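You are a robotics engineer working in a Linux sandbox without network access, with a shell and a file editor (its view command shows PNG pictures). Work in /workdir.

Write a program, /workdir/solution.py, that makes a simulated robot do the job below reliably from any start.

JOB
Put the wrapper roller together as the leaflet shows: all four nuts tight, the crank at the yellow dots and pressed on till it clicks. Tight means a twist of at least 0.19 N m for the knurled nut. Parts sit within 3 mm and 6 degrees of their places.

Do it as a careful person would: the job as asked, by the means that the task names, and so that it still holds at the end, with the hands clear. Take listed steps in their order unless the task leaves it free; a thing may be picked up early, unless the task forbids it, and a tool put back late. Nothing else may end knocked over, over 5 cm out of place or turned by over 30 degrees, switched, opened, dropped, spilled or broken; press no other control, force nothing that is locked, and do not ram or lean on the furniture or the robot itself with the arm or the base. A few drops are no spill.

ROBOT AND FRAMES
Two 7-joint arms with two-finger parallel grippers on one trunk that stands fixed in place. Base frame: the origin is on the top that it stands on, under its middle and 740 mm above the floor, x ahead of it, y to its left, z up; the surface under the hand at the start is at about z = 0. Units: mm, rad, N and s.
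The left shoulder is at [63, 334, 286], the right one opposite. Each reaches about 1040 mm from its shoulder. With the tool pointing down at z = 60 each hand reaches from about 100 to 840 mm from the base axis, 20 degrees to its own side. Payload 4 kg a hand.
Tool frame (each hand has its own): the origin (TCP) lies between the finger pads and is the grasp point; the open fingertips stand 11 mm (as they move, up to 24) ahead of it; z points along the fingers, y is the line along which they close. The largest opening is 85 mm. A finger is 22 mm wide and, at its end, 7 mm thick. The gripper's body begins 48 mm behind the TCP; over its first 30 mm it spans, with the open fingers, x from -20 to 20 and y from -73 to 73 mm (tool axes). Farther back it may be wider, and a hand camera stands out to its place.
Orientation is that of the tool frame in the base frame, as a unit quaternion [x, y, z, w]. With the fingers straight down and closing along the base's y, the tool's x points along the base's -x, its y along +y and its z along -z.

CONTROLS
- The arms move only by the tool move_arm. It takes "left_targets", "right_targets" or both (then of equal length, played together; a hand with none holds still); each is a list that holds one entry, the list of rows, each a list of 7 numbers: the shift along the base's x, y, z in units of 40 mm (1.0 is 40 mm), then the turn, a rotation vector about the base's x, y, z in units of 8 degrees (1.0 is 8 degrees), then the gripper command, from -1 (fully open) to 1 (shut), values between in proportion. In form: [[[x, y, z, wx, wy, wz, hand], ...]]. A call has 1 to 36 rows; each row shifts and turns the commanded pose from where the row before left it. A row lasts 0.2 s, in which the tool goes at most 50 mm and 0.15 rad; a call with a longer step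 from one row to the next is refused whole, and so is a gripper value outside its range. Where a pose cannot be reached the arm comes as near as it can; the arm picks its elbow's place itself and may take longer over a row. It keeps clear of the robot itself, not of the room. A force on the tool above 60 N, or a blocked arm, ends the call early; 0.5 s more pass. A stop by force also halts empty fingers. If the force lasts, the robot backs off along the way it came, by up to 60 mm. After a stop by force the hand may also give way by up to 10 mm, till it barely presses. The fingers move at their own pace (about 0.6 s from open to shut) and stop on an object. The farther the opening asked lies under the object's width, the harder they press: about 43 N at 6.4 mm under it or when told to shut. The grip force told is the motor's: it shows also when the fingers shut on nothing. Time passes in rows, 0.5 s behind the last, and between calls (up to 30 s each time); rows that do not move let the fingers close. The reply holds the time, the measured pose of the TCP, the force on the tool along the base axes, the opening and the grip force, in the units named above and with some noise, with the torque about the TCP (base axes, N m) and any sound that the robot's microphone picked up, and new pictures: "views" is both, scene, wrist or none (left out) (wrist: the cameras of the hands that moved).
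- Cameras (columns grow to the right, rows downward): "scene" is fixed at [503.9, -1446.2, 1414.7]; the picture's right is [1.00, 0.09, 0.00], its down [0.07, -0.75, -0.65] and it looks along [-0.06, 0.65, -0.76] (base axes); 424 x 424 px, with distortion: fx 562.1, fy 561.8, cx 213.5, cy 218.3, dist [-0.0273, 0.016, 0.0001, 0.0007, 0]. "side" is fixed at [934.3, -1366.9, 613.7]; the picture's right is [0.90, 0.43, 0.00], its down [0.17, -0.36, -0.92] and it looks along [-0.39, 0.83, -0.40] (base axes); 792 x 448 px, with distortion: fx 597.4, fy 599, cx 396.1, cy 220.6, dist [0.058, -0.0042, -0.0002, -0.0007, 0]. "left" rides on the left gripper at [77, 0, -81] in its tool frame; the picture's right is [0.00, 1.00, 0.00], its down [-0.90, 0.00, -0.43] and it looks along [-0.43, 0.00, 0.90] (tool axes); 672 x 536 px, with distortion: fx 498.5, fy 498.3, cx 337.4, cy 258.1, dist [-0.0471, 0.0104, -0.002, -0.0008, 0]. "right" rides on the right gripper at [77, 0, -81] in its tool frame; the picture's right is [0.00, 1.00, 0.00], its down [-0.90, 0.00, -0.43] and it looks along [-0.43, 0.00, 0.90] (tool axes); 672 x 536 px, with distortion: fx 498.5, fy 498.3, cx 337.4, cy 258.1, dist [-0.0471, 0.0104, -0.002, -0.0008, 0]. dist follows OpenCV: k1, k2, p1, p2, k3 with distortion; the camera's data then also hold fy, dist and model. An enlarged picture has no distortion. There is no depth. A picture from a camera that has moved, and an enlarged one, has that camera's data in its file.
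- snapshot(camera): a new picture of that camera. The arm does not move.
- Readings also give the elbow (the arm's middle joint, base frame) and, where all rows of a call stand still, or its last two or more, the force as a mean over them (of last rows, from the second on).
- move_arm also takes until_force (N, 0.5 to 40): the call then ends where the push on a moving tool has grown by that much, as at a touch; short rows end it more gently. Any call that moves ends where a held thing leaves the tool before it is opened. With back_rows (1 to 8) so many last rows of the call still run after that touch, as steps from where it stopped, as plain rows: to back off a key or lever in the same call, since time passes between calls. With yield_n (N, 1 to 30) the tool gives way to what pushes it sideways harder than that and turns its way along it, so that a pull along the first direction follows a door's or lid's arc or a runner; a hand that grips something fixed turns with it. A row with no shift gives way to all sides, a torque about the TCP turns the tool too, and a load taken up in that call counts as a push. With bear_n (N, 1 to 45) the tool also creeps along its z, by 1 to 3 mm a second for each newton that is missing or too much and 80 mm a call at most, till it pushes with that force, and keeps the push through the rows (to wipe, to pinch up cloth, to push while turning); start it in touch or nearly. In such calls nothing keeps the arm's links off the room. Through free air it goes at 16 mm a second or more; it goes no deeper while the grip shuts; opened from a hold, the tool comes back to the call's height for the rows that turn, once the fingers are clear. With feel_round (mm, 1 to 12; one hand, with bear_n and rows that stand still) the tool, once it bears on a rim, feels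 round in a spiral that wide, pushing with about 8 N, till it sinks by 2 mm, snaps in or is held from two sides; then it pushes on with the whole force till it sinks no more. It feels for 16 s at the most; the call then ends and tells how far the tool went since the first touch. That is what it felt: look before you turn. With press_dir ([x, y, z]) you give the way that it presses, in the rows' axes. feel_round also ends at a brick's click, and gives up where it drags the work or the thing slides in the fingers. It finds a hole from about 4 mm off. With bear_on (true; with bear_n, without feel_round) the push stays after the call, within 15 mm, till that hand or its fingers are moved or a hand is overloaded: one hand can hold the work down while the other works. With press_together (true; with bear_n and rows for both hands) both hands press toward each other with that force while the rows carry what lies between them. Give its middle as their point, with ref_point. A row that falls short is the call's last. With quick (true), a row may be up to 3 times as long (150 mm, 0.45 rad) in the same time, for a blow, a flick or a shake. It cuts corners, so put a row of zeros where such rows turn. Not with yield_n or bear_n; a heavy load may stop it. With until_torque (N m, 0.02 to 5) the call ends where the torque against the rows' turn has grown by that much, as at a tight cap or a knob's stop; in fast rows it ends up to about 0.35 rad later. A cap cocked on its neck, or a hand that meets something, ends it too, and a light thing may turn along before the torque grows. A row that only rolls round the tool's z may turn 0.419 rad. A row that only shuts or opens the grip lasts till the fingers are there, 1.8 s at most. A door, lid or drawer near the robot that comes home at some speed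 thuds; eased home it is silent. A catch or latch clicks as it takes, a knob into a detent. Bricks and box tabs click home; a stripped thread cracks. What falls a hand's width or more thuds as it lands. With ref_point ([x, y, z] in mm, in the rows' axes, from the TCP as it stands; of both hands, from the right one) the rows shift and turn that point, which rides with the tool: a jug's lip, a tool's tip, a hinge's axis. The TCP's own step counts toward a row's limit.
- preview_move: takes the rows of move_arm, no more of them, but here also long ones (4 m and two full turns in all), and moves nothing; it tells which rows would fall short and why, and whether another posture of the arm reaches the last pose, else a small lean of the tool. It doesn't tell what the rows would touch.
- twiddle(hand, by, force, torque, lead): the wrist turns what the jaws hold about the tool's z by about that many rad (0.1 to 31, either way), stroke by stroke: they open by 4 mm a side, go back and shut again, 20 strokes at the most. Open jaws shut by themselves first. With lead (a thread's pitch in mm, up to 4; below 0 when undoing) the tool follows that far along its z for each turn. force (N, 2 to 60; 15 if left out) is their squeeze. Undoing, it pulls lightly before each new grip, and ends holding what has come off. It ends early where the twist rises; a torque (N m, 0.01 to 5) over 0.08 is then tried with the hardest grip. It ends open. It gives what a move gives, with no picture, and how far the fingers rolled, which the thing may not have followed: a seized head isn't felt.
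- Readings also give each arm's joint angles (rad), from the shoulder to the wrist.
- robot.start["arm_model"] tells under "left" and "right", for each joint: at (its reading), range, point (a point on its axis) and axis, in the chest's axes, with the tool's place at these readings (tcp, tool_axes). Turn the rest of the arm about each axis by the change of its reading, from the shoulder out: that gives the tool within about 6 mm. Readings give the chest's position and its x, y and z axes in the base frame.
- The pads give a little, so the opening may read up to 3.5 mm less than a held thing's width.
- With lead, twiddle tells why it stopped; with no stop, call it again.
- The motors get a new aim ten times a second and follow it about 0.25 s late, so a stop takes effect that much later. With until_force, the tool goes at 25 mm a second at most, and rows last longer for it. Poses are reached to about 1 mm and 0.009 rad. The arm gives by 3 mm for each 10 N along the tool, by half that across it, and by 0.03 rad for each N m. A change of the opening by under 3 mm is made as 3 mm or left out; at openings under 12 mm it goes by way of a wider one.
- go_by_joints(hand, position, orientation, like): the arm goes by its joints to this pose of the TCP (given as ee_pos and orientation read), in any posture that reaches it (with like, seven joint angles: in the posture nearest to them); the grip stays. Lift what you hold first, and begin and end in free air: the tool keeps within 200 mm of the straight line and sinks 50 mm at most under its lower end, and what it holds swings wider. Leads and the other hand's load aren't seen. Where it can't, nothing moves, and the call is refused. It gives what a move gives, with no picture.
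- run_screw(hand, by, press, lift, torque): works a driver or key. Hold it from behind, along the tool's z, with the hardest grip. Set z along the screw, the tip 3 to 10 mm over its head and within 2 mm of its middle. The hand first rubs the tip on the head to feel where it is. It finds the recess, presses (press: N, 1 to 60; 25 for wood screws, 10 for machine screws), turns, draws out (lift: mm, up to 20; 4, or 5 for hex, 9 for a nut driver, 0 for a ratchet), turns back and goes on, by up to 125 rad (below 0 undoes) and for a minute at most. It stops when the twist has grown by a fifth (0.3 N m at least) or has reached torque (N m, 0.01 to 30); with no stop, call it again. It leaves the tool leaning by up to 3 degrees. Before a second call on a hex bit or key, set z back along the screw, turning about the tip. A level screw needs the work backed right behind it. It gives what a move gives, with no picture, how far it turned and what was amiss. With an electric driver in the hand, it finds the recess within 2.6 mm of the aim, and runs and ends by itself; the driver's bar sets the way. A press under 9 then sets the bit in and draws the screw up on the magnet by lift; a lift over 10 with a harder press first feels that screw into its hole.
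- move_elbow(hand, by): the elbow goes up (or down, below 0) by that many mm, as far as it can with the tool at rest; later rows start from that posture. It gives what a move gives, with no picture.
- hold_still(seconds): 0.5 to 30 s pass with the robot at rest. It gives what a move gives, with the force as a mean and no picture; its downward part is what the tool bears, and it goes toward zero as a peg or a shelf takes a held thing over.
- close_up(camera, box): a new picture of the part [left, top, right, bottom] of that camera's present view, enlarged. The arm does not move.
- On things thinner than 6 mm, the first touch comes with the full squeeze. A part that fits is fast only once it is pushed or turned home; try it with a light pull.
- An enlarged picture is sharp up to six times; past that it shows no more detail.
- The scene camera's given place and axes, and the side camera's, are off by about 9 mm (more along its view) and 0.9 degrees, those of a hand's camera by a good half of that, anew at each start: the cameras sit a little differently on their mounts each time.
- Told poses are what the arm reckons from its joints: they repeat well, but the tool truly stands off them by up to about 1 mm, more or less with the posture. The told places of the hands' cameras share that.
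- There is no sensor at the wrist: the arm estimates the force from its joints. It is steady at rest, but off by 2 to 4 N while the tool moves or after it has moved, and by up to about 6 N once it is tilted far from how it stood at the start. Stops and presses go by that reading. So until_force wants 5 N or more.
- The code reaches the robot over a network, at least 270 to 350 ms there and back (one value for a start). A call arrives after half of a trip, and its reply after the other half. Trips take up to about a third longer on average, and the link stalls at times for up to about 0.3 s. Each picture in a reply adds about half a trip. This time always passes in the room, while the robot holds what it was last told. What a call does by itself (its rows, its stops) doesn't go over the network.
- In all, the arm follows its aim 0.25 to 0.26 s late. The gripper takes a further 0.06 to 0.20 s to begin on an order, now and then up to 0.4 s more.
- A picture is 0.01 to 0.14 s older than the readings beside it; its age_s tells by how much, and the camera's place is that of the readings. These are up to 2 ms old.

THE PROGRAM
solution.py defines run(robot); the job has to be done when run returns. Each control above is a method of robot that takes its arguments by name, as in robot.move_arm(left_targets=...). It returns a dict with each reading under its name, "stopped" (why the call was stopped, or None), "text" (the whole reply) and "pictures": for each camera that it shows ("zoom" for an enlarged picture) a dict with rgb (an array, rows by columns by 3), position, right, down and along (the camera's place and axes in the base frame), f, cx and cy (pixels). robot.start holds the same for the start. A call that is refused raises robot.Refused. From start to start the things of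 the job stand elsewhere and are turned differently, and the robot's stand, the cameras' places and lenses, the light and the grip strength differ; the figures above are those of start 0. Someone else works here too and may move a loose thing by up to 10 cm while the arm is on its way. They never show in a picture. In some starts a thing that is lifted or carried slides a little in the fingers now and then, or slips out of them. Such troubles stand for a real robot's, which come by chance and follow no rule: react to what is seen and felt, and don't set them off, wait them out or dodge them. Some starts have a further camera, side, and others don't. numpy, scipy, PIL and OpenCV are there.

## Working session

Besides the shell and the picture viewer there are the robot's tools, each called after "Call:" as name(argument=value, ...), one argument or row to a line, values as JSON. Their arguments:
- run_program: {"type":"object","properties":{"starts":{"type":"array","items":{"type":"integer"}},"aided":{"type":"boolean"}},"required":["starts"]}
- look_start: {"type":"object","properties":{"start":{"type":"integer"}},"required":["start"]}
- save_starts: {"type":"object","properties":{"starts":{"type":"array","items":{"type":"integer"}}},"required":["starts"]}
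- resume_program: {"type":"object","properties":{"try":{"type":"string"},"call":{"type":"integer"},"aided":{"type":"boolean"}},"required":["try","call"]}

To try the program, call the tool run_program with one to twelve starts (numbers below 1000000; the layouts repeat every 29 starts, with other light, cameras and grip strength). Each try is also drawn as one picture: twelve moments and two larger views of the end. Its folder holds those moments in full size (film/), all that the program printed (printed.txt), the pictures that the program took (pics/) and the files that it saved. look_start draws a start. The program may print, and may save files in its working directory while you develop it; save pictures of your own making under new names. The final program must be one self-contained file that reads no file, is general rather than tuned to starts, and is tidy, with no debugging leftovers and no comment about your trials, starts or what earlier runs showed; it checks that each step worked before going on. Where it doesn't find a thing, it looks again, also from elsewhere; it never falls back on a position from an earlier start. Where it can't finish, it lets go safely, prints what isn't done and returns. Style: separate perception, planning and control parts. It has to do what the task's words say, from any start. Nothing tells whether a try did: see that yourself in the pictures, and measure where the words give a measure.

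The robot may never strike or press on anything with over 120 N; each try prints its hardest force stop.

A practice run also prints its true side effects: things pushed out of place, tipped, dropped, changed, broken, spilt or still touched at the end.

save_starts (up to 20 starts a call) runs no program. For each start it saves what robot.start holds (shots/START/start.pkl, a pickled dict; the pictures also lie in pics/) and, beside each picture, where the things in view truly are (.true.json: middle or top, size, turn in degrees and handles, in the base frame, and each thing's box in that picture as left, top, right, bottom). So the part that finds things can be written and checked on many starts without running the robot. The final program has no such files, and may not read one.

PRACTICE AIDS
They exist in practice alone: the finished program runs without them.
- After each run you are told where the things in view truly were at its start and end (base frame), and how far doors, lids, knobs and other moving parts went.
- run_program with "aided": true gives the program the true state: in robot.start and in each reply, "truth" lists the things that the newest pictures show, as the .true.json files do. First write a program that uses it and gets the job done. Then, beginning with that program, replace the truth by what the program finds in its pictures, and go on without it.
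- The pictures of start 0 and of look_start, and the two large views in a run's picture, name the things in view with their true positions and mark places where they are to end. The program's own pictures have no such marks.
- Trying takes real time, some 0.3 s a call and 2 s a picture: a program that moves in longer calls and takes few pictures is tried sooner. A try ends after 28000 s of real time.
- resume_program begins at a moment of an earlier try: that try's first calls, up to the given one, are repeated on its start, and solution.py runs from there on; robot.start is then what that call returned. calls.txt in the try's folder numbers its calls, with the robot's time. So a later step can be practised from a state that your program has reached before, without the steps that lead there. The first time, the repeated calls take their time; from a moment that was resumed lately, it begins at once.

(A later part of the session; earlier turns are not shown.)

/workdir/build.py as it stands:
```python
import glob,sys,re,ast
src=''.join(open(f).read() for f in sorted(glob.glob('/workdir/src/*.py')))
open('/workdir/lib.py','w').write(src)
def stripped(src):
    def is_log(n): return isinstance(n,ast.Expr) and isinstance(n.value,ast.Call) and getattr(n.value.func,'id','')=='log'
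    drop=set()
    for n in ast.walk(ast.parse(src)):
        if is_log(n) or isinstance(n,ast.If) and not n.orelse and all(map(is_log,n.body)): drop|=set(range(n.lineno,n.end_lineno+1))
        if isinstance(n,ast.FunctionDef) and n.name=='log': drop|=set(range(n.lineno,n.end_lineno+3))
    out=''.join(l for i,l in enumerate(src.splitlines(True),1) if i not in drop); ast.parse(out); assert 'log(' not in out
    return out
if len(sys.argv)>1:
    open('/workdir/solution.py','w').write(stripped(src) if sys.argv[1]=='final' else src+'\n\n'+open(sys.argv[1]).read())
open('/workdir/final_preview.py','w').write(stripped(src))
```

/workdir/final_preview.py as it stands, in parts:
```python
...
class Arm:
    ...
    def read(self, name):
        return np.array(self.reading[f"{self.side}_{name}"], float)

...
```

```bash
cd /workdir && cat src/c_perception.py src/f_control.py
```

```text
# ======================================================================================
# PERCEPTION: models fitted to the edges in the hand camera's pictures
# ======================================================================================

@dataclass(eq=False)
class Body:
    """A shape at a pose in the base frame."""
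    shape: Shape
    pose: np.ndarray
    kind: str = ""

    def centre(self):
        return place(self.pose, self.shape.centre)

    def corners(self):
        return place(self.pose, self.shape.corners)

    def outline(self):
        """The lines that bound the body as seen from above."""
        return ConvexHull(self.corners[:, :2]).equations

    def at(self, new_pose):
        return Body(self.shape, new_pose, self.kind)

    def hides(self, eye, points, margin=-0.15):
        back, rays = inverse(self.pose), unit(points - eye)
        hidden = norm(np.cross(rays, self.centre - eye)) < self.shape.radius + 2 * abs(margin)
        if hidden.any():
            hidden[hidden] = self.shape.hides(place(back, eye), place(back, points[hidden]), margin)
        return hidden

    def distance(self, points):
        return self.shape.distance(place(inverse(self.pose), points))

    def gap_to(self, other, most=30.0):
        """The distance to another body, as far as it is under the most that matters."""
        small, large = sorted((self, other), key=lambda body: body.shape.radius)
        if norm(small.centre - large.centre) > small.shape.radius + large.shape.radius + most:
            return most
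        relative = inverse(large.pose) @ small.pose
        if (large.shape.distance(place(relative, small.shape.middles)) - small.shape.radii).min() > most:
            return most
        return min(most, large.shape.distance(place(relative, small.shape.skin)).min())

    def overlaps(self, other):
        return self.gap_to(other, 0.0) < -2.5


def told_camera(picture):
    u, _, vt = np.linalg.svd(np.array([picture["right"], picture["down"], picture["along"]], float).T)
    return pose(picture["position"], u @ vt)


def direction_bins(normals):
    """Which of eight directions each of some edge normals has."""
    return np.round(np.arctan2(normals[:, 1], normals[:, 0]) * 8 / np.pi).astype(int) % 8


class View:
    """A picture, where it was taken from, and the hand that stood before the lens."""

    def __init__(self, picture, mount_error, hand):
        self.picture = picture
        self.rgb = np.asarray(picture["rgb"])
        self.size = np.array(self.rgb.shape[1::-1])
        self.told = told_camera(picture)
        self.mount_error = mount_error
        self.hand = hand
        self.traced = (None,)
        self.focal = np.array([picture["f"], picture.get("fy") or picture["f"]])
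        self.middle = np.array([picture["cx"], picture["cy"]])
        self.bend = np.zeros(5) if picture.get("dist") is None else np.asarray(picture["dist"], float)

    @property
    def camera(self):
        return self.told @ self.mount_error

    @property
    def eye(self):
        return self.camera[:3, 3]

    def scale(self, point):
        """Pixels for each mm at a point."""
        return self.focal[0] / max((point - self.eye) @ self.camera[:3, 2], 20)

    def project(self, points):
        local = place(inverse(self.camera), points)
        x, y = np.clip(local[..., :2] / np.maximum(local[..., 2:], 1), -1.5, 1.5).T
        k1, k2, p1, p2, k3 = self.bend
        r = x * x + y * y
        gain = 1 + r * (k1 + r * (k2 + r * k3))
        bent = [x * gain + 2 * p1 * x * y + p2 * (r + 2 * x * x), y * gain + p1 * (r + 2 * y * y) + 2 * p2 * x * y]
        return np.array(bent).T * self.focal + self.middle

    def cast(self, pixels, height):
        """Where the rays through pixels meet a level plane."""
        flat = (np.asarray(pixels, float).reshape(-1, 1, 2) - self.middle) / self.focal
        flat = cv2.undistortPoints(flat, np.eye(3), self.bend).reshape(-1, 2)
        rays = np.c_[flat, np.ones(len(flat))] @ self.camera[:3, :3].T
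        return self.eye + rays * ((height - self.eye[2]) / np.minimum(rays[:, 2], -0.05))[:, None]

    def contains(self, pixels, border=3):
        return ((pixels >= border) & (pixels < self.size - border)).all(-1)

    def shows(self, points, blockers=()):
        """Which points lie in the picture with nothing known before them."""
        seen = self.contains(self.project(points))
        for body, margin in [(self.hand, 0.8)] + [(body, -0.15) for body in blockers]:
            if body and seen.any():
                seen[seen] = ~body.hides(self.eye, points[seen], margin)
        return seen

    def silhouette(self, body):
        mask = np.zeros(self.rgb.shape[:2], np.uint8)
        for piece in body.shape.pieces:
            points = place(body.pose, piece)
            if ((points - self.eye) @ self.camera[:3, 2]).min() > 10:
                cv2.fillConvexPoly(mask, cv2.convexHull(np.round(self.project(points)).astype(np.int32)), 1)
        return mask > 0

    def smooth(self):
        return cv2.GaussianBlur(self.rgb.astype(np.float32), (0, 0), 0.8)

    def slopes(self):
        return [cv2.Sobel(self.smooth, cv2.CV_32F, dx, 1 - dx, scale=1 / 8) for dx in (1, 0)]

    def grain(self):
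        """The slope that the picture's noise alone gives."""
        return max(0.5, float(np.median(norm(self.slopes[0][::3, ::3]))))

    def edge_maps(self):
        """For each of eight directions, how clearly an edge with that normal passes each pixel."""
        gx, gy = self.slopes
        ways = [(np.float32(np.cos(a)), np.float32(np.sin(a))) for a in np.arange(8) * np.pi / 8]
        return [np.clip(((norm(gx * c + gy * s) - 1.5 * norm(gy * c - gx * s)) / self.grain - 1) / 5, 0, 1)
                for c, s in ways]

    def trace(self, body, blockers=(), everywhere=False):
        """The body's edge samples in sight: points, their pixels and the edges' normals in the picture."""
        points, directions = body.shape.edges(place(inverse(body.pose), self.eye))
        points, directions = place(body.pose, points), directions @ body.pose[:3, :3].T
        seen = norm(np.cross(directions, unit(points - self.eye))) > 0.2
        if not everywhere:
            seen &= self.shows(points, blockers)
        points, directions = points[seen], directions[seen]
        pixels = self.project(points)
        along = unit(self.project(points + 0.1 * directions) - pixels)
        return points, pixels, along[:, ::-1] * (-1, 1)

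    def nearest_edges(self, pixels, normals, reach):
        """For each sample, the offset along its normal to the likeliest edge, and a weight from 0 to 1."""
        steps = np.arange(-np.ceil(reach) - 1, np.ceil(reach) + 2)
        along = normals[:, ::-1] * (1, -1)
        line = pixels[:, None] + steps[:, None] * normals[:, None]
        gx, gy = [sum(cv2.remap(slope, (line + k * along[:, None]).astype(np.float32), None, cv2.INTER_LINEAR)
                      for k in (-1.5, 0, 1.5)) / 3 for slope in self.slopes]
        nx, ny = normals.T[..., None, None]
        strength = norm(gx * nx + gy * ny)
        aligned = np.maximum(strength - 1.5 * norm(gy * nx - gx * ny), 0)
        before, here, after = strength[:, :-2], strength[:, 1:-1], strength[:, 2:]
        peaks = aligned[:, 1:-1] * ((here >= before) & (here >= after))
        best = (np.sqrt(peaks) * np.exp(-0.5 * (steps[1:-1] / (0.6 * reach + 0.5)) ** 2)).argmax(1)
        a, b, c, peak = (table[np.arange(len(best)), best] for table in (before, here, after, peaks))
        offsets = steps[1:-1][best] + np.clip(0.5 * (a - c) / np.minimum(a - 2 * b + c, -1e-6), -1, 1)
        return offsets, np.clip((peak / self.grain - 1) / 5, 0, 1)

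    def pulls(self, body, reach, blockers=()):
        """How the picture pulls on each edge sample: points, pixels per mm of shift, offsets, weights."""
        points, pixels, normals = self.trace(body, blockers)
        if not len(points):
            return points, points, np.zeros(0), np.zeros(0)
        offsets, weights = self.nearest_edges(pixels, normals, reach)
        gains = np.array([((self.project(points + 0.01 * axis) - pixels) * normals).sum(1) / 0.01 for axis in (X, Y, Z)])
        return points, gains.T, offsets, weights

    def support(self, body, blockers=()):
        """The share of the body's edges in sight that the picture bears out; each direction counts alike."""
        _, pixels, normals = self.trace(body, blockers)
        if not len(pixels):
            return 0.0
        slack = max(1.3, 0.45 * self.scale(body.centre))
        offsets, weights = self.nearest_edges(pixels, normals, slack + 1)
        alike = (np.abs(normals @ normals.T) > 0.92).mean(1)
        return float(np.average(weights * (np.abs(offsets) < slack), weights=1 / (alike + 0.08)))

    def wide_maps(self):
        return np.array([cv2.GaussianBlur(cv2.dilate(m, np.ones((9, 9))), (0, 0), 3) for m in self.edge_maps])

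    def evidence(self, body, like):
        """Roughly how well a body lies on the picture's edges, judged by those that show of one nearly like it."""
        if self.traced[0] is not like:
            points, _, normals = self.trace(like)
            self.traced = like, place(inverse(like.pose), points), direction_bins(normals)
        _, points, bins = self.traced
        columns, rows = np.clip(np.round(self.project(place(body.pose, points))).astype(int), 0, self.size - 1).T
        return float(self.wide_maps[bins, rows, columns].sum())

    def near_maps(self):
        maps = np.array([cv2.dilate(m, np.ones((3, 3))) for m in self.edge_maps])
        return maps - 0.6 * maps.mean(0)

    def hits(self, body, shifts, blockers):
        """How well each of a small body's edge samples in sight lies on an edge, after each of some shifts."""
        _, pixels, normals = self.trace(body, blockers)
        moved = pixels[::2, None] + self.project(body.centre + shifts) - self.project(body.centre)
        columns, rows = np.clip(np.round(moved).astype(int), 0, self.size - 1).transpose(2, 0, 1)
        return self.near_maps[direction_bins(normals[::2])[:, None], rows, columns]

    def sight(self, body, blockers=()):
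        """The share of the edges on the body's near side that are in sight."""
        seen = self.shows(self.trace(body, everywhere=True)[0], blockers)
        return float(seen.sum() / max(len(seen), 1))


ON_TABLE = np.array([20, 20, 1e-3, 1e-5, 1e-5, 0.5])


def refine(views, body, leeway=ON_TABLE, reach=3.0, blockers=(), axes=np.eye(3), rounds=6, about=None):
    """Fit a body to the edges in some views.

    leeway tells how far it may plausibly shift along and turn about the given axes; reach (mm) how far
    the edges are sought at first.
    """
    about, total = body.centre if about is None else about, np.zeros(6)
    to_base = np.kron(np.eye(2), axes)
    for share in np.linspace(0, 1, rounds):
        matrix = np.diag(8.0 / leeway ** 2)
        vector = -matrix @ total
        for view in views:
            pixels = max(reach * view.scale(about), 2.0) ** (1 - share) * 2.0 ** share
            points, gains, offsets, weights = view.pulls(body, pixels, blockers)
            rows = np.c_[gains, np.cross(points - about, gains)] @ to_base
            weights = weights / (1 + (offsets / (0.4 * pixels)) ** 2)
            matrix += rows.T @ (rows * weights[:, None])
            vector += rows.T @ (offsets * weights)
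        step = np.linalg.solve(matrix, vector)
        total += step
        body = body.at(nudged(body.pose, to_base @ step, about))
    return body


def find_dots(view):
    """Pixels of the flat yellow spots that are as large and as round as the plate's dots."""
    r, g, b = view.smooth.transpose(2, 0, 1) + 1
    mask = ((g - b) / r > 0.25) & (g / r > 0.62) & (g / r < 1.05) & (g > 70)
    count, labels, stats, _ = cv2.connectedComponentsWithStats(mask.astype(np.uint8))
    dots = []
    for index in np.flatnonzero((stats[:, 4] > 60) & (stats[:, 4] < 6000)):
        pixels = np.argwhere(labels == index)[:, ::-1]
        spread = 2 * np.sqrt(np.linalg.eigvalsh(np.cov(view.cast(pixels, PLATE_TOP)[:, :2].T)))
        if 6.8 < spread[0] and spread[1] < min(10.5, 1.2 * spread[0]):
            dots.append(pixels.mean(0))
    return dots


def find_plate(view, blockers=()):
    """The plate, from its two dots and its edges, or None."""
    spots = [view.cast(dot, PLATE_TOP)[0] for dot in find_dots(view)]
    found = []
    for first, second in itertools.permutations(spots, 2):
        if abs(norm(second - first) - norm(DOTS[1] - DOTS[0])) < 9:
            turn = spin(Z, np.arctan2(*(second - first)[1::-1]) - np.pi / 2)
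            guess = Body(PLATE, pose((first + second) / 2 - place(turn, DOTS.mean(0))) @ turn, "plate")
            loose = refine([view], guess, np.array([20, 20, 10, 0.02, 0.02, 0.5]), 5, blockers, rounds=8)
            found.append((view.support(loose, blockers), len(found), guess))
    return max(found)[2] if found and max(found)[0] > 0.3 else None


def find_pads(views, mount_error):
    """The open fingers' pads in the camera's frame, from views in which only what lies behind them differs."""
    view = View({**views[0].picture, "rgb": np.median([other.rgb for other in views], 0)}, mount_error, None)
    told = Body(OPEN_PADS, views[0].hand.pose)
    guesses = [told.at(told.pose @ pose(shift)) for shift in itertools.product(range(-6, 7), repeat=3)]
    guesses.sort(key=lambda guess: -view.evidence(guess, told))

    def sharpness(pads):
        _, _, offsets, weights = view.pulls(pads, 2)
        return np.mean(weights * (np.abs(offsets) < 0.8))

    fits = [refine([view], guess, np.array([3, 3, 3, 0.02, 0.02, 0.02]), 0.8, rounds=8) for guess in guesses[:12]]
    log("   pads", np.array([sharpness(fit) for fit in fits]))
    return inverse(view.camera) @ max(fits, key=sharpness).pose


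def calibrate(views, plate, blockers):
    """How the camera truly sits on its mount, and the plate, from views of it past the open fingers from many sides.

    The unknowns are the mount's error, the plate's shift and turn, and for each view a small error of the arm.
    """
    leeway = np.r_[6, 6, 6, 0.012, 0.012, 0.012, 30, 30, 0.3, 0.2, np.tile([0.6] * 3 + [0.001] * 3, len(views))]
    mount = inverse(views[0].hand.pose) @ views[0].told
    sightings = [(view, dot) for view in views for dot in find_dots(view)]

    def mount_error(values):
        return pose(values[:3], values[3:6])

    def apply(values):
        for view, own in zip(views, values[10:].reshape(-1, 6)):
            view.mount_error = mount_error(values) @ mount_error(own)
        return plate.at(pose(values[6:9]) @ plate.pose @ spin(Z, values[9]))

    def solve(values, plate_errors, pads):
        def errors(trial):
            off = pose_error(np.eye(4), mount @ mount_error(trial) @ pads) if pads is not None else np.zeros(6)
            return np.r_[trial / leeway, off / (0.4, 0.25, 0.4, 0.01, 0.01, 0.003), plate_errors(apply(trial).pose)]

        return least_squares(errors, values, x_scale=leeway, loss="soft_l1", f_scale=2, max_nfev=12).x

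    def dot_errors(there):
        return np.ravel([min(view.project(place(there, DOTS)) - dot, key=norm) for view, dot in sightings])

    def edge_errors(body, reach):
        matches = []
        for view in views:
            points, pixels, normals = view.trace(body, blockers)
            offsets, weights = view.nearest_edges(pixels, normals, reach)
            matches.append((view, place(inverse(body.pose), points), pixels + offsets[:, None] * normals,
                            normals * np.sqrt(weights / 8 / (1 + (offsets / (0.4 * reach)) ** 2))[:, None]))
        return lambda there: np.concatenate([((view.project(place(there, points)) - pixels) * normals).sum(1)
                                             for view, points, pixels, normals in matches])

    values = solve(np.zeros(len(leeway)), dot_errors, None)
    pads = find_pads(views, mount_error(values))
    values = solve(values, dot_errors, pads)
    for reach in (6, 5, 4, 3, 2.5, 2, 2):
        values = solve(values, edge_errors(apply(values), reach), pads)
    log("   cal", pose_error(np.eye(4), mount @ mount_error(values) @ pads) * [1, 1, 1, 57, 57, 57], np.abs(values[10:].reshape(-1, 6)[:, :3]).max(0))
    return mount_error(values), apply(values)


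# ======================================================================================
# CONTROL: moving one arm and its gripper
# ======================================================================================

class Setback(Exception):
    """A step did not work out; it may be tried again."""


class Lost(Setback):
    """A part is not where it was last thought to be; it should lie near there, and may have fallen."""

    def __init__(self, message, body, fallen=True):
        super().__init__(f"the {body.kind} {message}")
        self.body, self.fallen = body, fallen


class Arm:
    """One arm: what it last read, where it was told to be, and its moves."""

    def __init__(self, robot, side):
        self.robot, self.side = robot, side
        self.reading = robot.start
        self.kinematics = Kinematics(robot.start, side)
        self.aim = self.tool
        self.command = -1.0
        self.heard = ""

    def _call(self, control, **arguments):
        try:
            self.reading = getattr(self.robot, control)(**arguments)
        except self.robot.Refused as refusal:
            raise Setback(f"{control} was refused: {refusal}")
        self.heard += str(self.reading.get("heard") or "")
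        if self.reading.get("heard"): log("   HEARD", self.reading["heard"])
        return self.reading["stopped"]

    def read(self, name):
        return np.array(self.reading[f"{self.side}_{name}"], float)

    @property
    def tool(self):
        return pose(self.read("ee_pos"), Rotation.from_quat(self.read("orientation")).as_matrix())

    @property
    def gap(self):
        return float(self.read("finger_gap"))

    def _rows(self, path, stride=np.inf, turn=np.inf, sink=np.inf):
        """Rows that shift and turn by no more than is given; down among the things, they sink less."""
        rows = []
        for a, b in zip([self.aim] + path, path):
            shift, rotation = b[:3, 3] - a[:3, 3], rotation_between(a, b)
            descent = min(a[2, 3], 2 * ROD_TOP) - b[2, 3]
            count = int(np.ceil(max(1, norm(shift) / stride, norm(rotation) / turn, descent / sink)))
            rows += [[*(shift / count / 40).tolist(), *(rotation / count / (8 * DEG)).tolist(), self.command]] * count
        return rows

    def _play(self, rows, **options):
        return self._call("move_arm", **{f"{self.side}_targets": [rows]}, **options)

    def _stay(self, count, **options):
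        return self._play([[0.0] * 6 + [self.command]] * count, **options)

    def reaches(self, path):
        """Whether the robot says that it can follow a path from where it is."""
        try:
            reply = self.robot.preview_move(**{f"{self.side}_targets": [self._rows(path)]})
        except self.robot.Refused:
            return False
        if "fall short" in reply["text"]: log("   preview", reply["text"][:300])
        return "fall short" not in reply["text"]

    def follow(self, path, stride=44.0, **options):
        """Go through some poses; gives the reason if it was stopped."""
        rows, stopped = self._rows(path, stride, 0.14, 12), None
        for first in range(0, len(rows), 36):
            stopped = stopped or self._play(rows[first:first + 36], **options)
        self.aim = path[-1]
        if stopped: log("   stopped", stopped)
        if stopped or norm(self.tool[:3, 3] - self.aim[:3, 3]) > 5:
            self.rest()
            self.aim = self.tool
        return stopped

    def rest(self, seconds=0.5):
        self._call("hold_still", seconds=seconds)

    def settle(self, goal):
        """Creep up on a pose nearby until the readings agree with it."""
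        self.follow([nudged(self.aim, pose_error(self.tool, goal), self.aim[:3, 3])] * 3, 8)
        for _ in range(3):
            error = pose_error(self.tool, goal)
            if norm(error[:2]) < 0.45 and abs(error[2]) < 0.7 and norm(error[3:]) < 0.4 * DEG:
                break
            self.follow([nudged(self.aim, 0.7 * error, self.aim[:3, 3])] * 3, 8)

    def feel(self, way, width, force=8):
        """Bear on a rim and feel round for the opening."""
        self._stay(2, bear_n=force, feel_round=width, press_dir=way.tolist())
        log("   feel", self.reading["stopped"])
        self.rest()
        self.aim = self.tool

    def bear(self, way, force):
        """Push along a way with a force."""
        self._stay(3, bear_n=force, press_dir=way.tolist())
        self.rest()
        self.aim = self.tool

    def open_to(self, opening):
        self.command = float(np.clip(1 - 2 * opening / FULL_OPENING, -1, 1))
        self._stay(1)

    def screw(self, angle, torque):
        """Turn a nut down, stroke by stroke; gives how far the fingers rolled and why they stopped."""
        stopped = self._call("twiddle", hand=self.side, by=angle, force=15, torque=torque, lead=THREAD_PITCH)
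        self.aim = self.tool
        return float(self.reading.get("fingers rolled", 0)), stopped or ""

    def straighten(self):
        """Raise the elbow if it has sagged to one side; the tool stays where it is."""
        arm = self.kinematics
        sag = arm.shoulder[2] + arm.upper_arm * np.cos(arm.droop(self.aim)) - self.read("elbow")[2]
        if sag > 30:
            self._call("move_elbow", hand=self.side, by=float(sag))
            log("   elbow", sag, self.read("joint angles"), self.reading["stopped"])

    @property
    def flipped(self):
        """Whether the arm reaches over its own back, where its first joints come to their ends."""
        return self.read("joint angles")[1] < 0 < self.kinematics.droop(self.aim) - 0.1

    def take_posture(self, joints):
        """Go by the joints into a posture; gives whether it got there."""
        goal = self.kinematics.forward(joints)[0]
        try:
            stopped = self._call("go_by_joints", hand=self.side, position=goal[:3, 3].tolist(), like=joints.tolist(),
                                 orientation=Rotation.from_matrix(goal[:3, :3]).as_quat().tolist())
        except Setback:
            log("   refused")
            return False
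        self.aim = self.tool
        return not stopped
```

```bash
cd /workdir && cat src/d_finding.py; sed -n 296,321p src/e_planning.py
```

```text
def plate_grey(views, plate):
    """The plate's colour, against which all other colours are judged."""
    return np.median(np.vstack([v.rgb[v.silhouette(plate) & ~v.silhouette(v.hand)] for v in views]), 0)


def paint_mask(view, paint, grey):
    """The pixels that have one of the parts' colours."""
    hue, depth, light = cv2.cvtColor(view.smooth / grey.astype(np.float32), cv2.COLOR_RGB2HSV).transpose(2, 0, 1)
    if paint == "red":
        return ((hue < 14) | (hue > 345)) & (depth > 0.35)
    if paint == "brass":
        return (hue > 28) & (hue < 72) & ((depth > 0.56) | (hue > 46) & (depth > 0.24) & (light > 1.2))
    if paint == "wood":
        return (hue > 28) & (hue < 42) & (depth > 0.27) & (depth < 0.58)
    if paint == "blue":
        return (hue > 195) & (hue < 245) & (depth > 0.3)
    size = int((30 if paint == "black" else 13) * view.scale(view.cast(view.middle, 0)[0])) | 1
    window = cv2.getStructuringElement(cv2.MORPH_RECT if paint == "black" else cv2.MORPH_ELLIPSE, (size, size))
    around = cv2.morphologyEx(light, cv2.MORPH_CLOSE, window)
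    return (depth < 0.3) & (light < np.maximum(0.72 * around, 0.85 * (paint == "black")))


def upward(up):
    """The turn that brings a direction to the top."""
    return pose(turn=Rotation.align_vectors([Z], [up])[0].as_matrix())


def resting(kind, up, spot, yaw):
    """A part on the table with its middle over a spot, and one of its directions upward."""
    shape, turn = PARTS[kind].shape, spin(Z, yaw) @ upward(up)
    shift = np.r_[spot[:2] - place(turn, shape.centre)[:2], -place(turn, shape.corners)[:, 2].min()]
    return Body(shape, pose(shift) @ turn, kind)


def faintness(body):
    """How much less of its outline a part shows as it lies: a nut is as dark as the plate, and its rim as its shadow."""
    if body.kind != "nut":
        return 0.0
    return 0.15 if abs(body.corners[:, 2].min() - PLATE_TOP) < 0.05 else 0.1 * (1 - abs(body.pose[2, 2]))


def tilt_of(body):
    """How far a part would have to be tipped to lie as it is laid out."""
    return min(np.arccos(np.clip((body.pose @ inverse(turn))[2, 2], -1, 1)) for turn in PARTS[body.kind].turns)


def as_laid_out(body):
    return body.corners[:, 2].min() < 1 and tilt_of(body) < 2 * DEG


def slide(view, guesses, spread, tolerance):
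    """Slide the outlines of some bodies over the picture, up to spread mm; gives them best first."""
    scale = view.scale(guesses[0].centre)
    stride = max(1, int(round(tolerance * scale)))
    shifts = np.arange(-int(spread * scale / stride), int(spread * scale / stride) + 1) * stride
    maps = np.array([cv2.dilate(m, np.ones((2 * stride - 1,) * 2)) for m in view.edge_maps])
    maps = np.pad(maps - 0.6 * maps.mean(0), ((0, 0), (1, 1), (1, 1)))
    found = []
    for body in guesses:
        _, pixels, normals = view.trace(body, everywhere=True)
        keep = slice(None, None, len(pixels) // 120 + 1)
        which = direction_bins(normals[keep])
        columns, rows = (np.clip(np.round(pixels[keep, i, None] + shifts).astype(int) + 1, 0, view.size[i] + 1)
                         for i in (0, 1))
        scores = maps[which[:, None, None], rows[:, :, None], columns[:, None]].mean(0)
        row, column = np.unravel_index(scores.argmax(), scores.shape)
        spot = view.cast(view.project(body.centre) + shifts[[column, row]], body.centre[2])[0]
        found.append((-scores.max(), len(found), body.at(pose(spot - body.centre) @ body.pose)))
    return [body for _, _, body in sorted(found)]


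def best_fit(view, guesses, spread, blockers, leeway=ON_TABLE):
    """The best of some guesses, slid over the picture and refined: (support, body)."""
    tolerance = min(0.065 * guesses[0].shape.radius, 5)
    fits = [refine([view], guess, leeway, 2 * tolerance + 1, blockers, rounds=5)
            for guess in slide(view, guesses, spread, tolerance)[:4]]
    return max(((view.support(fit, blockers), fit) for fit in fits), key=lambda pair: pair[0])


def stray_paint(view, kind, grey, known):
    """Where a view shows a part's paint, and which pixels lie clear of some known bodies."""
    free = np.ones(view.rgb.shape[:2], np.uint8)
    for body in [view.hand] + known:
        free[view.silhouette(body)] = 0
    return paint_mask(view, PARTS[kind].paint, grey), cv2.erode(free, np.ones((5, 5))) > 0


def find_parts(view, kind, rests, grey, known, allowed):
    """Parts of one kind that a view shows on the table beside the known bodies, at spots that a test allows."""
    part = PARTS[kind]
    painted, free = stray_paint(view, kind, grey, known)
    left = (painted & free).astype(np.float32)
    blur = 0.5 * part.patch * view.scale(view.cast(view.middle, 0)[0])
    found = []
    for _ in range(25):
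        _, peak, _, pixel = cv2.minMaxLoc(cv2.GaussianBlur(left, (0, 0), blur))
        if peak < 0.3:
            break
        cv2.circle(left, pixel, int(2.5 * blur), 0, -1)
        fits = []
        for up in rests:
            symmetry = sum(turn[2, 2] > 0.99 for turn in part.turns) if abs(up[2]) > 0.99 else 1
            guesses = [resting(kind, up, np.zeros(3), yaw) for yaw in np.arange(0, 2 * np.pi / symmetry, 7.5 * DEG)]
            spot = view.cast(pixel, place(guesses[0].pose, part.mark)[2])[0]
            if allowed(spot):
                guesses = [guess.at(pose(spot - place(guess.pose, part.mark)) @ guess.pose) for guess in guesses]
                fits.append(best_fit(view, guesses, part.spread, known))
        support, body = max(fits, key=lambda pair: pair[0], default=(0, None))
        if body and support + faintness(body) > part.proof[0] and view.sight(body, known) > 0.7 and not any(body.overlaps(b) for b in known + found):
            inside = view.silhouette(body) & free
            if np.sum(painted & inside) > part.proof[1] * np.sum(inside):
                found.append(body)
                left[cv2.dilate(inside.astype(np.uint8), np.ones((7, 7))) > 0] = 0
    return found


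def joint_fit(views, guess, known, reach, level=False):
    """A body fitted to several views, freely or on its level: (support, body)."""
    leeway = ON_TABLE if level else np.r_[[reach] * 3, [reach / guess.shape.radius] * 3]
    body = refine(views, guess, leeway, reach, known, rounds=8)
    sights = np.array([view.sight(body, known) for view in views])
    supports = np.array([view.support(body, known) for view in views])
    return float(sights @ supports / max(sights.sum(), 0.5 * len(views))), body


def paint_points(views, kind, grey, known, centre, count):
    """Points in the room round a centre where several views show a part's paint, each with its best view."""
    part = PARTS[kind]
    pitch = min(part.patch / 2, 6)
    side = np.arange(-140, 141, pitch)
    points = np.stack(np.meshgrid(side + centre[0], side + centre[1], np.arange(5, ROD_TOP, pitch)), -1).reshape(-1, 3)
    alike = [body for body in known if body.kind in PARTS and PARTS[body.kind].paint == part.paint]
    votes = []
    for view in views:
        painted, free = stray_paint(view, kind, grey, alike)
        density = cv2.GaussianBlur((painted & free).astype(np.float32), (0, 0), 0.5 * part.patch * view.scale(centre))
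        pixels = view.project(points)
        columns, rows = np.clip(np.round(pixels).astype(int), 0, view.size - 1).T
        votes.append(density[rows, columns] * view.contains(pixels))
    votes = np.array(votes)
    scores = np.sort(votes, 0)[-2:].prod(0) * (0.3 + votes.min(0))
    likely = np.flatnonzero(scores > 0.01)
    likely = likely[np.argsort(-scores[likely])][:20000]
    likely = likely[np.min([body.distance(points[likely]) for body in known], 0) > 1]
    for _ in range(count):
        if len(likely):
            best = likely[0]
            yield points[best], views[votes[:, best].argmax()]
            likely = likely[norm(points[likely] - points[best]) > 1.2 * part.patch + 6]


def attitudes(kind):
    """Sets of turns that cover the ways in which a part may lie: first one for each rest, then one for all others."""
    part = PARTS[kind]
    count = 130 if part.spindle is None else 50 + 8 * int(part.shape.radius)
    height, angle = 1 - (2 * np.arange(count) + 1) / count, np.arange(count) * np.pi * (3 - np.sqrt(5))
    ups = np.c_[np.sqrt(1 - height ** 2) * np.cos(angle), np.sqrt(1 - height ** 2) * np.sin(angle), height]
    rests = part.rests if part.spindle is None else [tier[0] for tier in part.tiers]
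    yield [[spin(Z, yaw) @ upward(up) for yaw in np.arange(0, 360, 7.5) * DEG] for up in rests]
    if part.spindle is None:
        yield [[spin(Z, yaw) @ upward(up) for up in ups for yaw in np.arange(0, 360, 18) * DEG]]
    else:
        yield [[inverse(upward(up)) @ upward(part.spindle) for up in ups]]


def look_alikes(body):
    """A part in the same place but turned by quarter turns, as far as it then fills much the same room."""
    mark, turns = PARTS[body.kind].mark, [pose(turn=turn) for turn in Rotation.create_group("O").as_matrix()]
    if body.kind == "nut":
        turns = [upward(-Z)] + [inverse(upward(way)) for way in RIM]
    turned = [body.at(body.pose @ pose(mark) @ turn @ pose(-mark)) for turn in turns]
    return [other for other in turned if body.distance(other.corners).max() < 0.4 * body.shape.radius]


def oddness(body, known):
    """By how many mm a part would have to be sunk into what bears it, or to float above it."""
    solids = [Body(SLAB, other.pose) if other.shape is PLATE else other for other in known]
    bottom = body.corners[:, 2].min()
    sunk = -min([bottom] + [body.gap_to(other, 0.0) for other in solids])
    afloat = min([bottom] + [body.gap_to(other, 8.0) for other in known])
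    return max(sunk, min(afloat, 5.0))


def guesses_at(point, view, views, kind, turns):
    """The likeliest poses, with some turns, of a part whose paint a view shows at a point."""
    part = PARTS[kind]
    bodies = [Body(part.shape, pose(point - place(turn, part.mark)) @ turn, kind) for turn in turns]
    bodies = [body for body in bodies if body.corners[:, 2].min() > -0.3 * part.spread - 8]
    for body in bodies and slide(view, bodies, 0.7 * part.spread, part.tolerance)[:len(turns) // 100 + 2]:
        ray = unit(body.centre - view.eye) * part.spread
        shifted = [body.at(pose(share * ray) @ body.pose) for share in np.linspace(-0.8, 0.8, 9)]
        yield max(shifted, key=lambda guess: sum(other.evidence(guess, body) for other in views))


def resting_nuts(views, clues, known, centre):
    """The likeliest poses of a nut at rest, by its edges alone: on the table near some clues, or on the plate."""
    plate = next(body for body in known if body.shape is PLATE)
    spots = place(plate.pose, [(x, y, 0) for x in range(-88, 89, 22) for y in range(-66, 67, 22)])
    spots[:, 2] = PLATE_TOP
    spots = [*spots[norm(spots - centre) < 160], *(point * (1, 1, 0) for point, _ in clues if point[2] < 30)]
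    shifts = np.array([(x, y, 0) for x in np.arange(-12, 12.1, 1.2) for y in np.arange(-12, 12.1, 1.2)])
    found = []
    for spot in spots:
        near = [body for body in known if body.distance(spot[None] + 40 * Z)[0] < 110]
        if min([body.distance(spot[None] + 8 * Z)[0] for body in near], default=9) > 2:
            for up, yaw in [(Z, 0), (-Z, 0)] + [(X, yaw * DEG) for yaw in range(0, 360, 20)]:
                body = resting("nut", up, spot, yaw)
                body = body.at(pose(spot[2] * Z) @ body.pose)
                hits = np.vstack([view.hits(body, shifts, near) for view in views])
                scores = hits.sum(0) / max(len(hits), 150)
                found.append((-scores.max(), len(found), body.at(pose(shifts[scores.argmax()]) @ body.pose)))
    best = []
    for _, _, body in sorted(found):
        if len(best) < 14 and all(norm(body.corners - other.corners).max() > 4 for other in best) and oddness(body, known) < 2.5:
            best.append(body)
    return best


def find_fallen(views, kind, grey, known, centre, guesses):
    """A part that lies in any way near a centre, or as one of some guesses has it; None if it is not seen."""
    part, fits = PARTS[kind], [(0.0, None)]
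    if len(views) < 2:
        return None

    def consider(guess, reach, level=False, credit=0.0):
        support, body = joint_fit(views, joint_fit(views, guess, known, reach, level)[1], known, 2, level)
        fits.append((support + credit + faintness(body) - 0.08 * max(oddness(body, known) - 1.2, 0), body))
        fits.sort(key=lambda pair: -pair[0])

    def unsure():
        return fits[0][0] < part.proof[0] + 0.05

    for guess in guesses:
        consider(guess, 3, credit=0.03)
    clues = list(paint_points(views, kind, grey, known, centre, 20))
    for sets in attitudes(kind):
        for point, view in clues[:max(8000 // sum(len(turns) + 200 for turns in sets), 3)]:
            for turns in sets if unsure() else []:
                for guess in guesses_at(point, view, views, kind, turns):
                    consider(guess, 1.5 * part.tolerance)
    for guess in resting_nuts(views, clues, known, centre) if kind == "nut" and unsure() else []:
        consider(guess, 2, level=True)
    for _, body in fits[:2]:
        for guess in look_alikes(body) if body else []:
            consider(guess, 0.15 * part.shape.radius)
    score, body = fits[0]
    log("  fallen", kind, round(score, 2), body and body.centre, body and body.pose[2, :3])
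    return settled(body) if score > 0.9 * part.proof[0] else None


def settled(body):
    """A part's measured pose, tidied: a round part turned its usual way up, one on the table laid flat."""
    part = PARTS[body.kind]
    if part.spindle is not None:
        options = [body.pose @ spin(part.spindle, angle) for angle in np.arange(360) * DEG]
        body = body.at(max(options, key=lambda option: option[2, :3] @ (Z if part.spindle[0] else X)))
    up = max(part.rests, key=lambda up: body.pose[2, :3] @ up)
    flat = resting(body.kind, up, body.centre, heading(body.pose @ inverse(upward(up))))
    return flat if norm(flat.corners - body.corners).max() < 3 else body


def find_leaflet(views, plate):
    """The leaflet on its stand behind the plate."""
    guesses = [Body(LEAFLET, plate.pose @ pose((x, LEAFLET_Y, 0)), "leaflet") for x in range(-120, 121, 8)]
    views = sorted(views, key=lambda view: -view.sight(guesses[len(guesses) // 2]))[:4]

    def evidence(body):
        return sum(view.pulls(body, 4 * view.scale(body.centre))[3].sum() for view in views)

    return refine(views, max(guesses, key=evidence), reach=8)


def find_rollers(view, plate, grey):
    """The cradle and the rollers in it, as far as a view shows them."""
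    guesses = [Body(CRADLE, plate.pose @ pose((0, CRADLE_Y, 0)) @ spin(Z, yaw * DEG), "cradle") for yaw in range(-12, 13, 3)]
    support, cradle = best_fit(view, guesses, 60, [])
    berths = [cradle.pose @ pose((0, y * CRADLE_PITCH / 2, CRADLE_AXIS)) @ turn for y in (-1, 1) for turn in HALF_TURN]
    found = [cradle]
    for kind in ("drive roller", "pressure roller"):
        painted = paint_mask(view, PARTS[kind].paint, grey)
        gears = [painted[view.silhouette(Body(GEAR, berth))] for berth in berths]
        shares = [gear.mean() if len(gear) else 0 for gear in gears]
        guess = Body(PARTS[kind].shape, berths[int(np.argmax(shares))], kind)
        found.append(refine([view], guess, np.array([5, 1, 1e-3, 1e-5, 1e-5, 0.01]), 5, [cradle], guess.pose[:3, :3]))
        if max(shares) < 0.25 or view.support(found[-1], [cradle]) < PARTS[kind].proof[0]:
            found.pop()
    return found if support > 0.4 else []


def sighted(view, body, blockers):
    """A loose part where a view shows it, near where it was thought to be; None if it is not there."""
    for guesses, spread in (([body], 0), ([body.at(nudged(body.pose, np.r_[np.zeros(5), a * DEG], body.centre))
                                           for a in range(-15, 16, 5)], 12)):
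        support, seen = best_fit(view, guesses, spread, blockers)
        if support + faintness(seen) > 0.7 * PARTS[body.kind].proof[0]:
            return seen
    return None


def likelier(view, body, blockers):
    """A part turned over in its place, if a view clearly speaks for that; else the part itself."""
    fits = [best_fit(view, [other], 3, blockers) for other in map(settled, look_alikes(body)) if oddness(other, blockers) < 1.5]
    support, rival = max(fits, key=lambda pair: pair[0], default=(0, None))
    log("   likelier", round(best_fit(view, [body], 3, blockers)[0], 2), round(support, 2))
    return rival if support > best_fit(view, [body], 3, blockers)[0] + 0.15 else body


def held_pose(view, expected, blockers):
    """A held part as a view shows it. It can slide and swing between the pads, but hardly across them."""
    tool = view.hand.pose
    pads = place(tool, 14 * Z)

    def fitted(guess):
        fit = refine([view], guess, np.array([0.7, 0.7, 2, 0.012, 0.08, 0.012]), 2.5, blockers, tool[:3, :3], 8, pads)
        return view.support(fit, blockers), fit

    support, held = fitted(expected)
    slid = [expected.at(nudged(expected.pose, np.r_[tool[:3, :3] @ (x, 0, z), angle * DEG * tool[:3, 1]], pads))
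            for x, z, angle in itertools.product(range(-9, 10, 3), range(-6, 13, 3), range(-21, 22, 7))]
    slid.sort(key=lambda guess: -view.evidence(guess, expected))
    rival_support, rival = max(map(fitted, slid[:5]), key=lambda pair: pair[0])
    if rival_support > support + 0.1: log("   rival", round(support, 2), round(rival_support, 2), pose_error(held.pose, rival.pose))
    return rival if rival_support > support + 0.12 else held


def seat_in_view(view, world, step, held):
    """A step's seat as this view shows its guides."""
    blockers = world.bodies() + [held]
    plate = refine([view], world.plate, np.array([1, 1, 0.7, 0.002, 0.002, 0.004]), 1.5,
                   [body for body in blockers if body is not world.plate])
    shift = plate.pose @ inverse(world.plate.pose)
    errors = []
    for name in step.guides:
        known = world.fitted[name]
        guide = refine([view], known.at(shift @ known.pose), np.array([1, 1, 0.3, 0.005, 0.005, 0.02]), 1.5,
                       [body for body in blockers if body is not known])
        errors.append(place(inverse(plate.pose), guide.pose[:3, 3]) - next(s for s in STEPS if s.name == name).seat[:3, 3])
        log("   guide", errors[-1], rotation_between(known.pose, guide.pose) / DEG, round(view.support(guide, [b for b in blockers if b is not known]), 2))
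    log("   plate", plate.pose[:3, 3] - world.plate.pose[:3, 3], rotation_between(world.plate.pose, plate.pose) / DEG,
        round(view.support(plate, [b for b in blockers if b is not world.plate]), 2))
    return plate.pose @ pose(np.mean(errors, 0) * (1, 1, 0) if errors else np.zeros(3)) @ step.seat


def misplacement(body, seat):
    """How far a part is from a seat, as the shift of its middle and the tilt (or turn) that matters."""
    part = PARTS[body.kind]
    shift = body.centre - place(seat, part.shape.centre)
    if part.spindle is not None:
        return shift, np.arccos(np.clip(body.pose[:3, :3] @ part.spindle @ seat[:3, :3] @ part.spindle, -1, 1))
    if body.kind == "crank":
        return (body.pose - seat)[:3, 3], np.arccos(np.clip(body.pose[:3, 0] @ seat[:3, 0], -1, 1))
    return shift, min(norm(rotation_between(body.pose, seat @ turn)) for turn in part.turns)


def hanging_crank(view, seat, blockers):
    """The crank on its shaft, swung as a view shows it."""
    guesses = [Body(PARTS["crank"].shape, seat @ spin(X, angle * DEG), "crank") for angle in range(-45, 46, 5)]
    fits = [refine([view], guess, np.array([2, 0.5, 0.3, 0.1, 0.005, 0.005]), 3, blockers, seat[:3, :3], 6, seat[:3, 3])
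            for guess in guesses]
    return max(fits, key=lambda fit: view.support(fit, blockers))


def covered(view, spots, blockers):
    """On which spots of the table a view would have shown a part."""
    inside = view.contains(view.project(spots), 45) & (unit(view.eye - spots)[:, 2] > 0.65)
    for offset in (0 * Z, (20, 0, 5), (-20, 0, 5), (0, 20, 5), (0, -20, 5), (0, 0, FRAME_HEIGHT)):
        inside &= view.shows(spots + offset + Z, blockers if offset[2] == 0 else ())
    return inside
                over = (points[:, :2] @ body.outline[:, :2].T + body.outline[:, 2]).max(1) < 18
                floor[over] = np.maximum(floor[over], top)
        return (floor + 15 - points[:, 2]).max()

    def routes(self, start, goal, opening, load):
        """Ways from pose to pose, up, across and down, that keep clear of all known bodies."""
        bodies, within_reach = self.world.bodies(), self.kinematics.within_reach

        def free(path, most):
            needed = min([most] + [self.room_for(tool, opening, bodies, load) - 2 for tool in (path[0], path[-1])])
            return all(self.room_for(tool, opening, bodies, load) >= needed for tool in subdivided(path))

        for extra in (0, 70, 180):
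            first, last = (within_reach(pose((max(self.headroom(tool, opening, load), 0) + extra) * Z) @ tool)
                           for tool in (start, goal))
            if free([start, first], 8) and free([last, goal], 8):
                for swing in self.kinematics.swings(first, last):
                    tools = [first] + [within_reach(tool) for tool in (subdivided([first] + swing, 40) if load else swing)]
                    heights = np.array([tool[2, 3] + self.headroom(tool, opening, load) + extra * bool(load) for tool in tools])
                    heights = np.r_[first[2, 3], maximum_filter1d(heights, 3 if load else 1)[1:-1], last[2, 3]]
                    heights = np.minimum(np.maximum.accumulate(heights), np.maximum.accumulate(heights[::-1])[::-1])
                    path = [within_reach(pose((height - tool[2, 3]) * Z) @ tool) for tool, height in zip(tools, heights)]
                    if free(path, 12):
                        yield path + [goal]

    def aloft(self, tool, opening, load):
```

```bash
cd /workdir && python3 build.py && awk 'length>120{print FILENAME":"FNR": "length}' src/*.py | wc -l; awk 'length>120 && !/log\(/{print FILENAME":"FNR": "$0}' src/*.py | cut -c1-60 | head -70
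cat > unused.py <<'E'
import ast,collections
src=open('final_preview.py').read(); t=ast.parse(src)
loads=collections.Counter()
for n in ast.walk(t):
    if isinstance(n,ast.Name) and isinstance(n.ctx,ast.Load): loads[n.id]+=1
    if isinstance(n,ast.Attribute) and isinstance(n.ctx,ast.Load): loads[n.attr]+=1
for n in ast.walk(t):
    if isinstance(n,(ast.FunctionDef,ast.ClassDef)) and not loads[n.name] and not n.name.startswith('__'): print('unused def',n.name)
    if isinstance(n,ast.Attribute) and isinstance(n.ctx,ast.Store) and not loads[n.attr]: print('unused attr',n.attr)
    if isinstance(n,(ast.Import,ast.ImportFrom)):
        for a in n.names:
            if not loads[a.asname or a.name]: print('unused import',a.name)
    if isinstance(n,ast.FunctionDef):
        st={m.id for m in ast.walk(n) if isinstance(m,ast.Name) and isinstance(m.ctx,ast.Store)}|{a.arg for a in n.args.args}
        ld={m.id for m in ast.walk(n) if isinstance(m,ast.Name) and isinstance(m.ctx,ast.Load)}
        if st-ld-{'_','self'}: print('unused local',n.name,st-ld-{'_','self'})
for n in t.body:
    if isinstance(n,ast.Assign):
        for m in ast.walk(n):
            if isinstance(m,ast.Name) and isinstance(m.ctx,ast.Store) and not loads[m.id]: print('unused global',m.id)
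E
python3 unused.py
```

```text
44
src/b_models.py:54:                  rings=[((0, 0, z), Z, r
src/b_models.py:142:                 [Pinch((x, 0, 0), Y, 32
src/b_models.py:163:                 [Pinch((0, 0, 9), spin(
src/b_models.py:167:                  + [Pinch((x, y, z), ax
src/c_perception.py:182:         gains = np.array([((self.pr
src/d_finding.py:38:     """How much less of its outline a p
src/d_finding.py:111:         if body and support + faintnes
src/d_finding.py:216:         if len(best) < 14 and all(norm
src/d_finding.py:277:     guesses = [Body(CRADLE, plate.pose
src/d_finding.py:304:     fits = [best_fit(view, [other], 3,
src/d_finding.py:339:         errors.append(place(inverse(pl
src/e_planning.py:25:         self.spans = [np.sqrt(self.upp
src/e_planning.py:125:         """A cost for holding a pose,
src/e_planning.py:202:         spots = place(self.plate.pose
src/e_planning.py:208:     """The tool's pose in a part's fr
src/e_planning.py:248:     PRODS = np.array([(0, 0), (-25, 0
src/e_planning.py:268:             cost = abs(lean - best_le
src/e_planning.py:313:                     tools = [first] +
src/e_planning.py:314:                     heights = np.arra
src/e_planning.py:317:                     path = [within_re
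src/e_planning.py:444:         """Roomy spots on the table w
src/e_planning.py:453:         safe = (room > min(8, 30 - 0.
src/e_planning.py:499:             put = self.shelf(body, gr
src/e_planning.py:518:         for (lean, roll), facing, lif
src/e_planning.py:528:                         and all(self.
src/e_planning.py:542:             lengths = list(itertools.
src/e_planning.py:548:                     if self.effort(en
src/g_hand.py:32:         arm.follow([arm.kinematics.within_
src/g_hand.py:141:             "support", round(view.support
src/g_hand.py:404:                 views += filter(None, [se
src/h_job.py:40:             view = hand.look_at(place(world
src/h_job.py:89:         views = [self.hand.look_at(spot * (
src/h_job.py:100:         """Look from several sides for a p
src/h_job.py:159:         plans = [(*plan, body) for body in
src/h_job.py:180:         """Make room about one of some par
src/h_job.py:200:         far = [body for body in parts if b
src/h_job.py:216:             for release in sorted(releases
unused local find_dots {'count'}
unused def run
```

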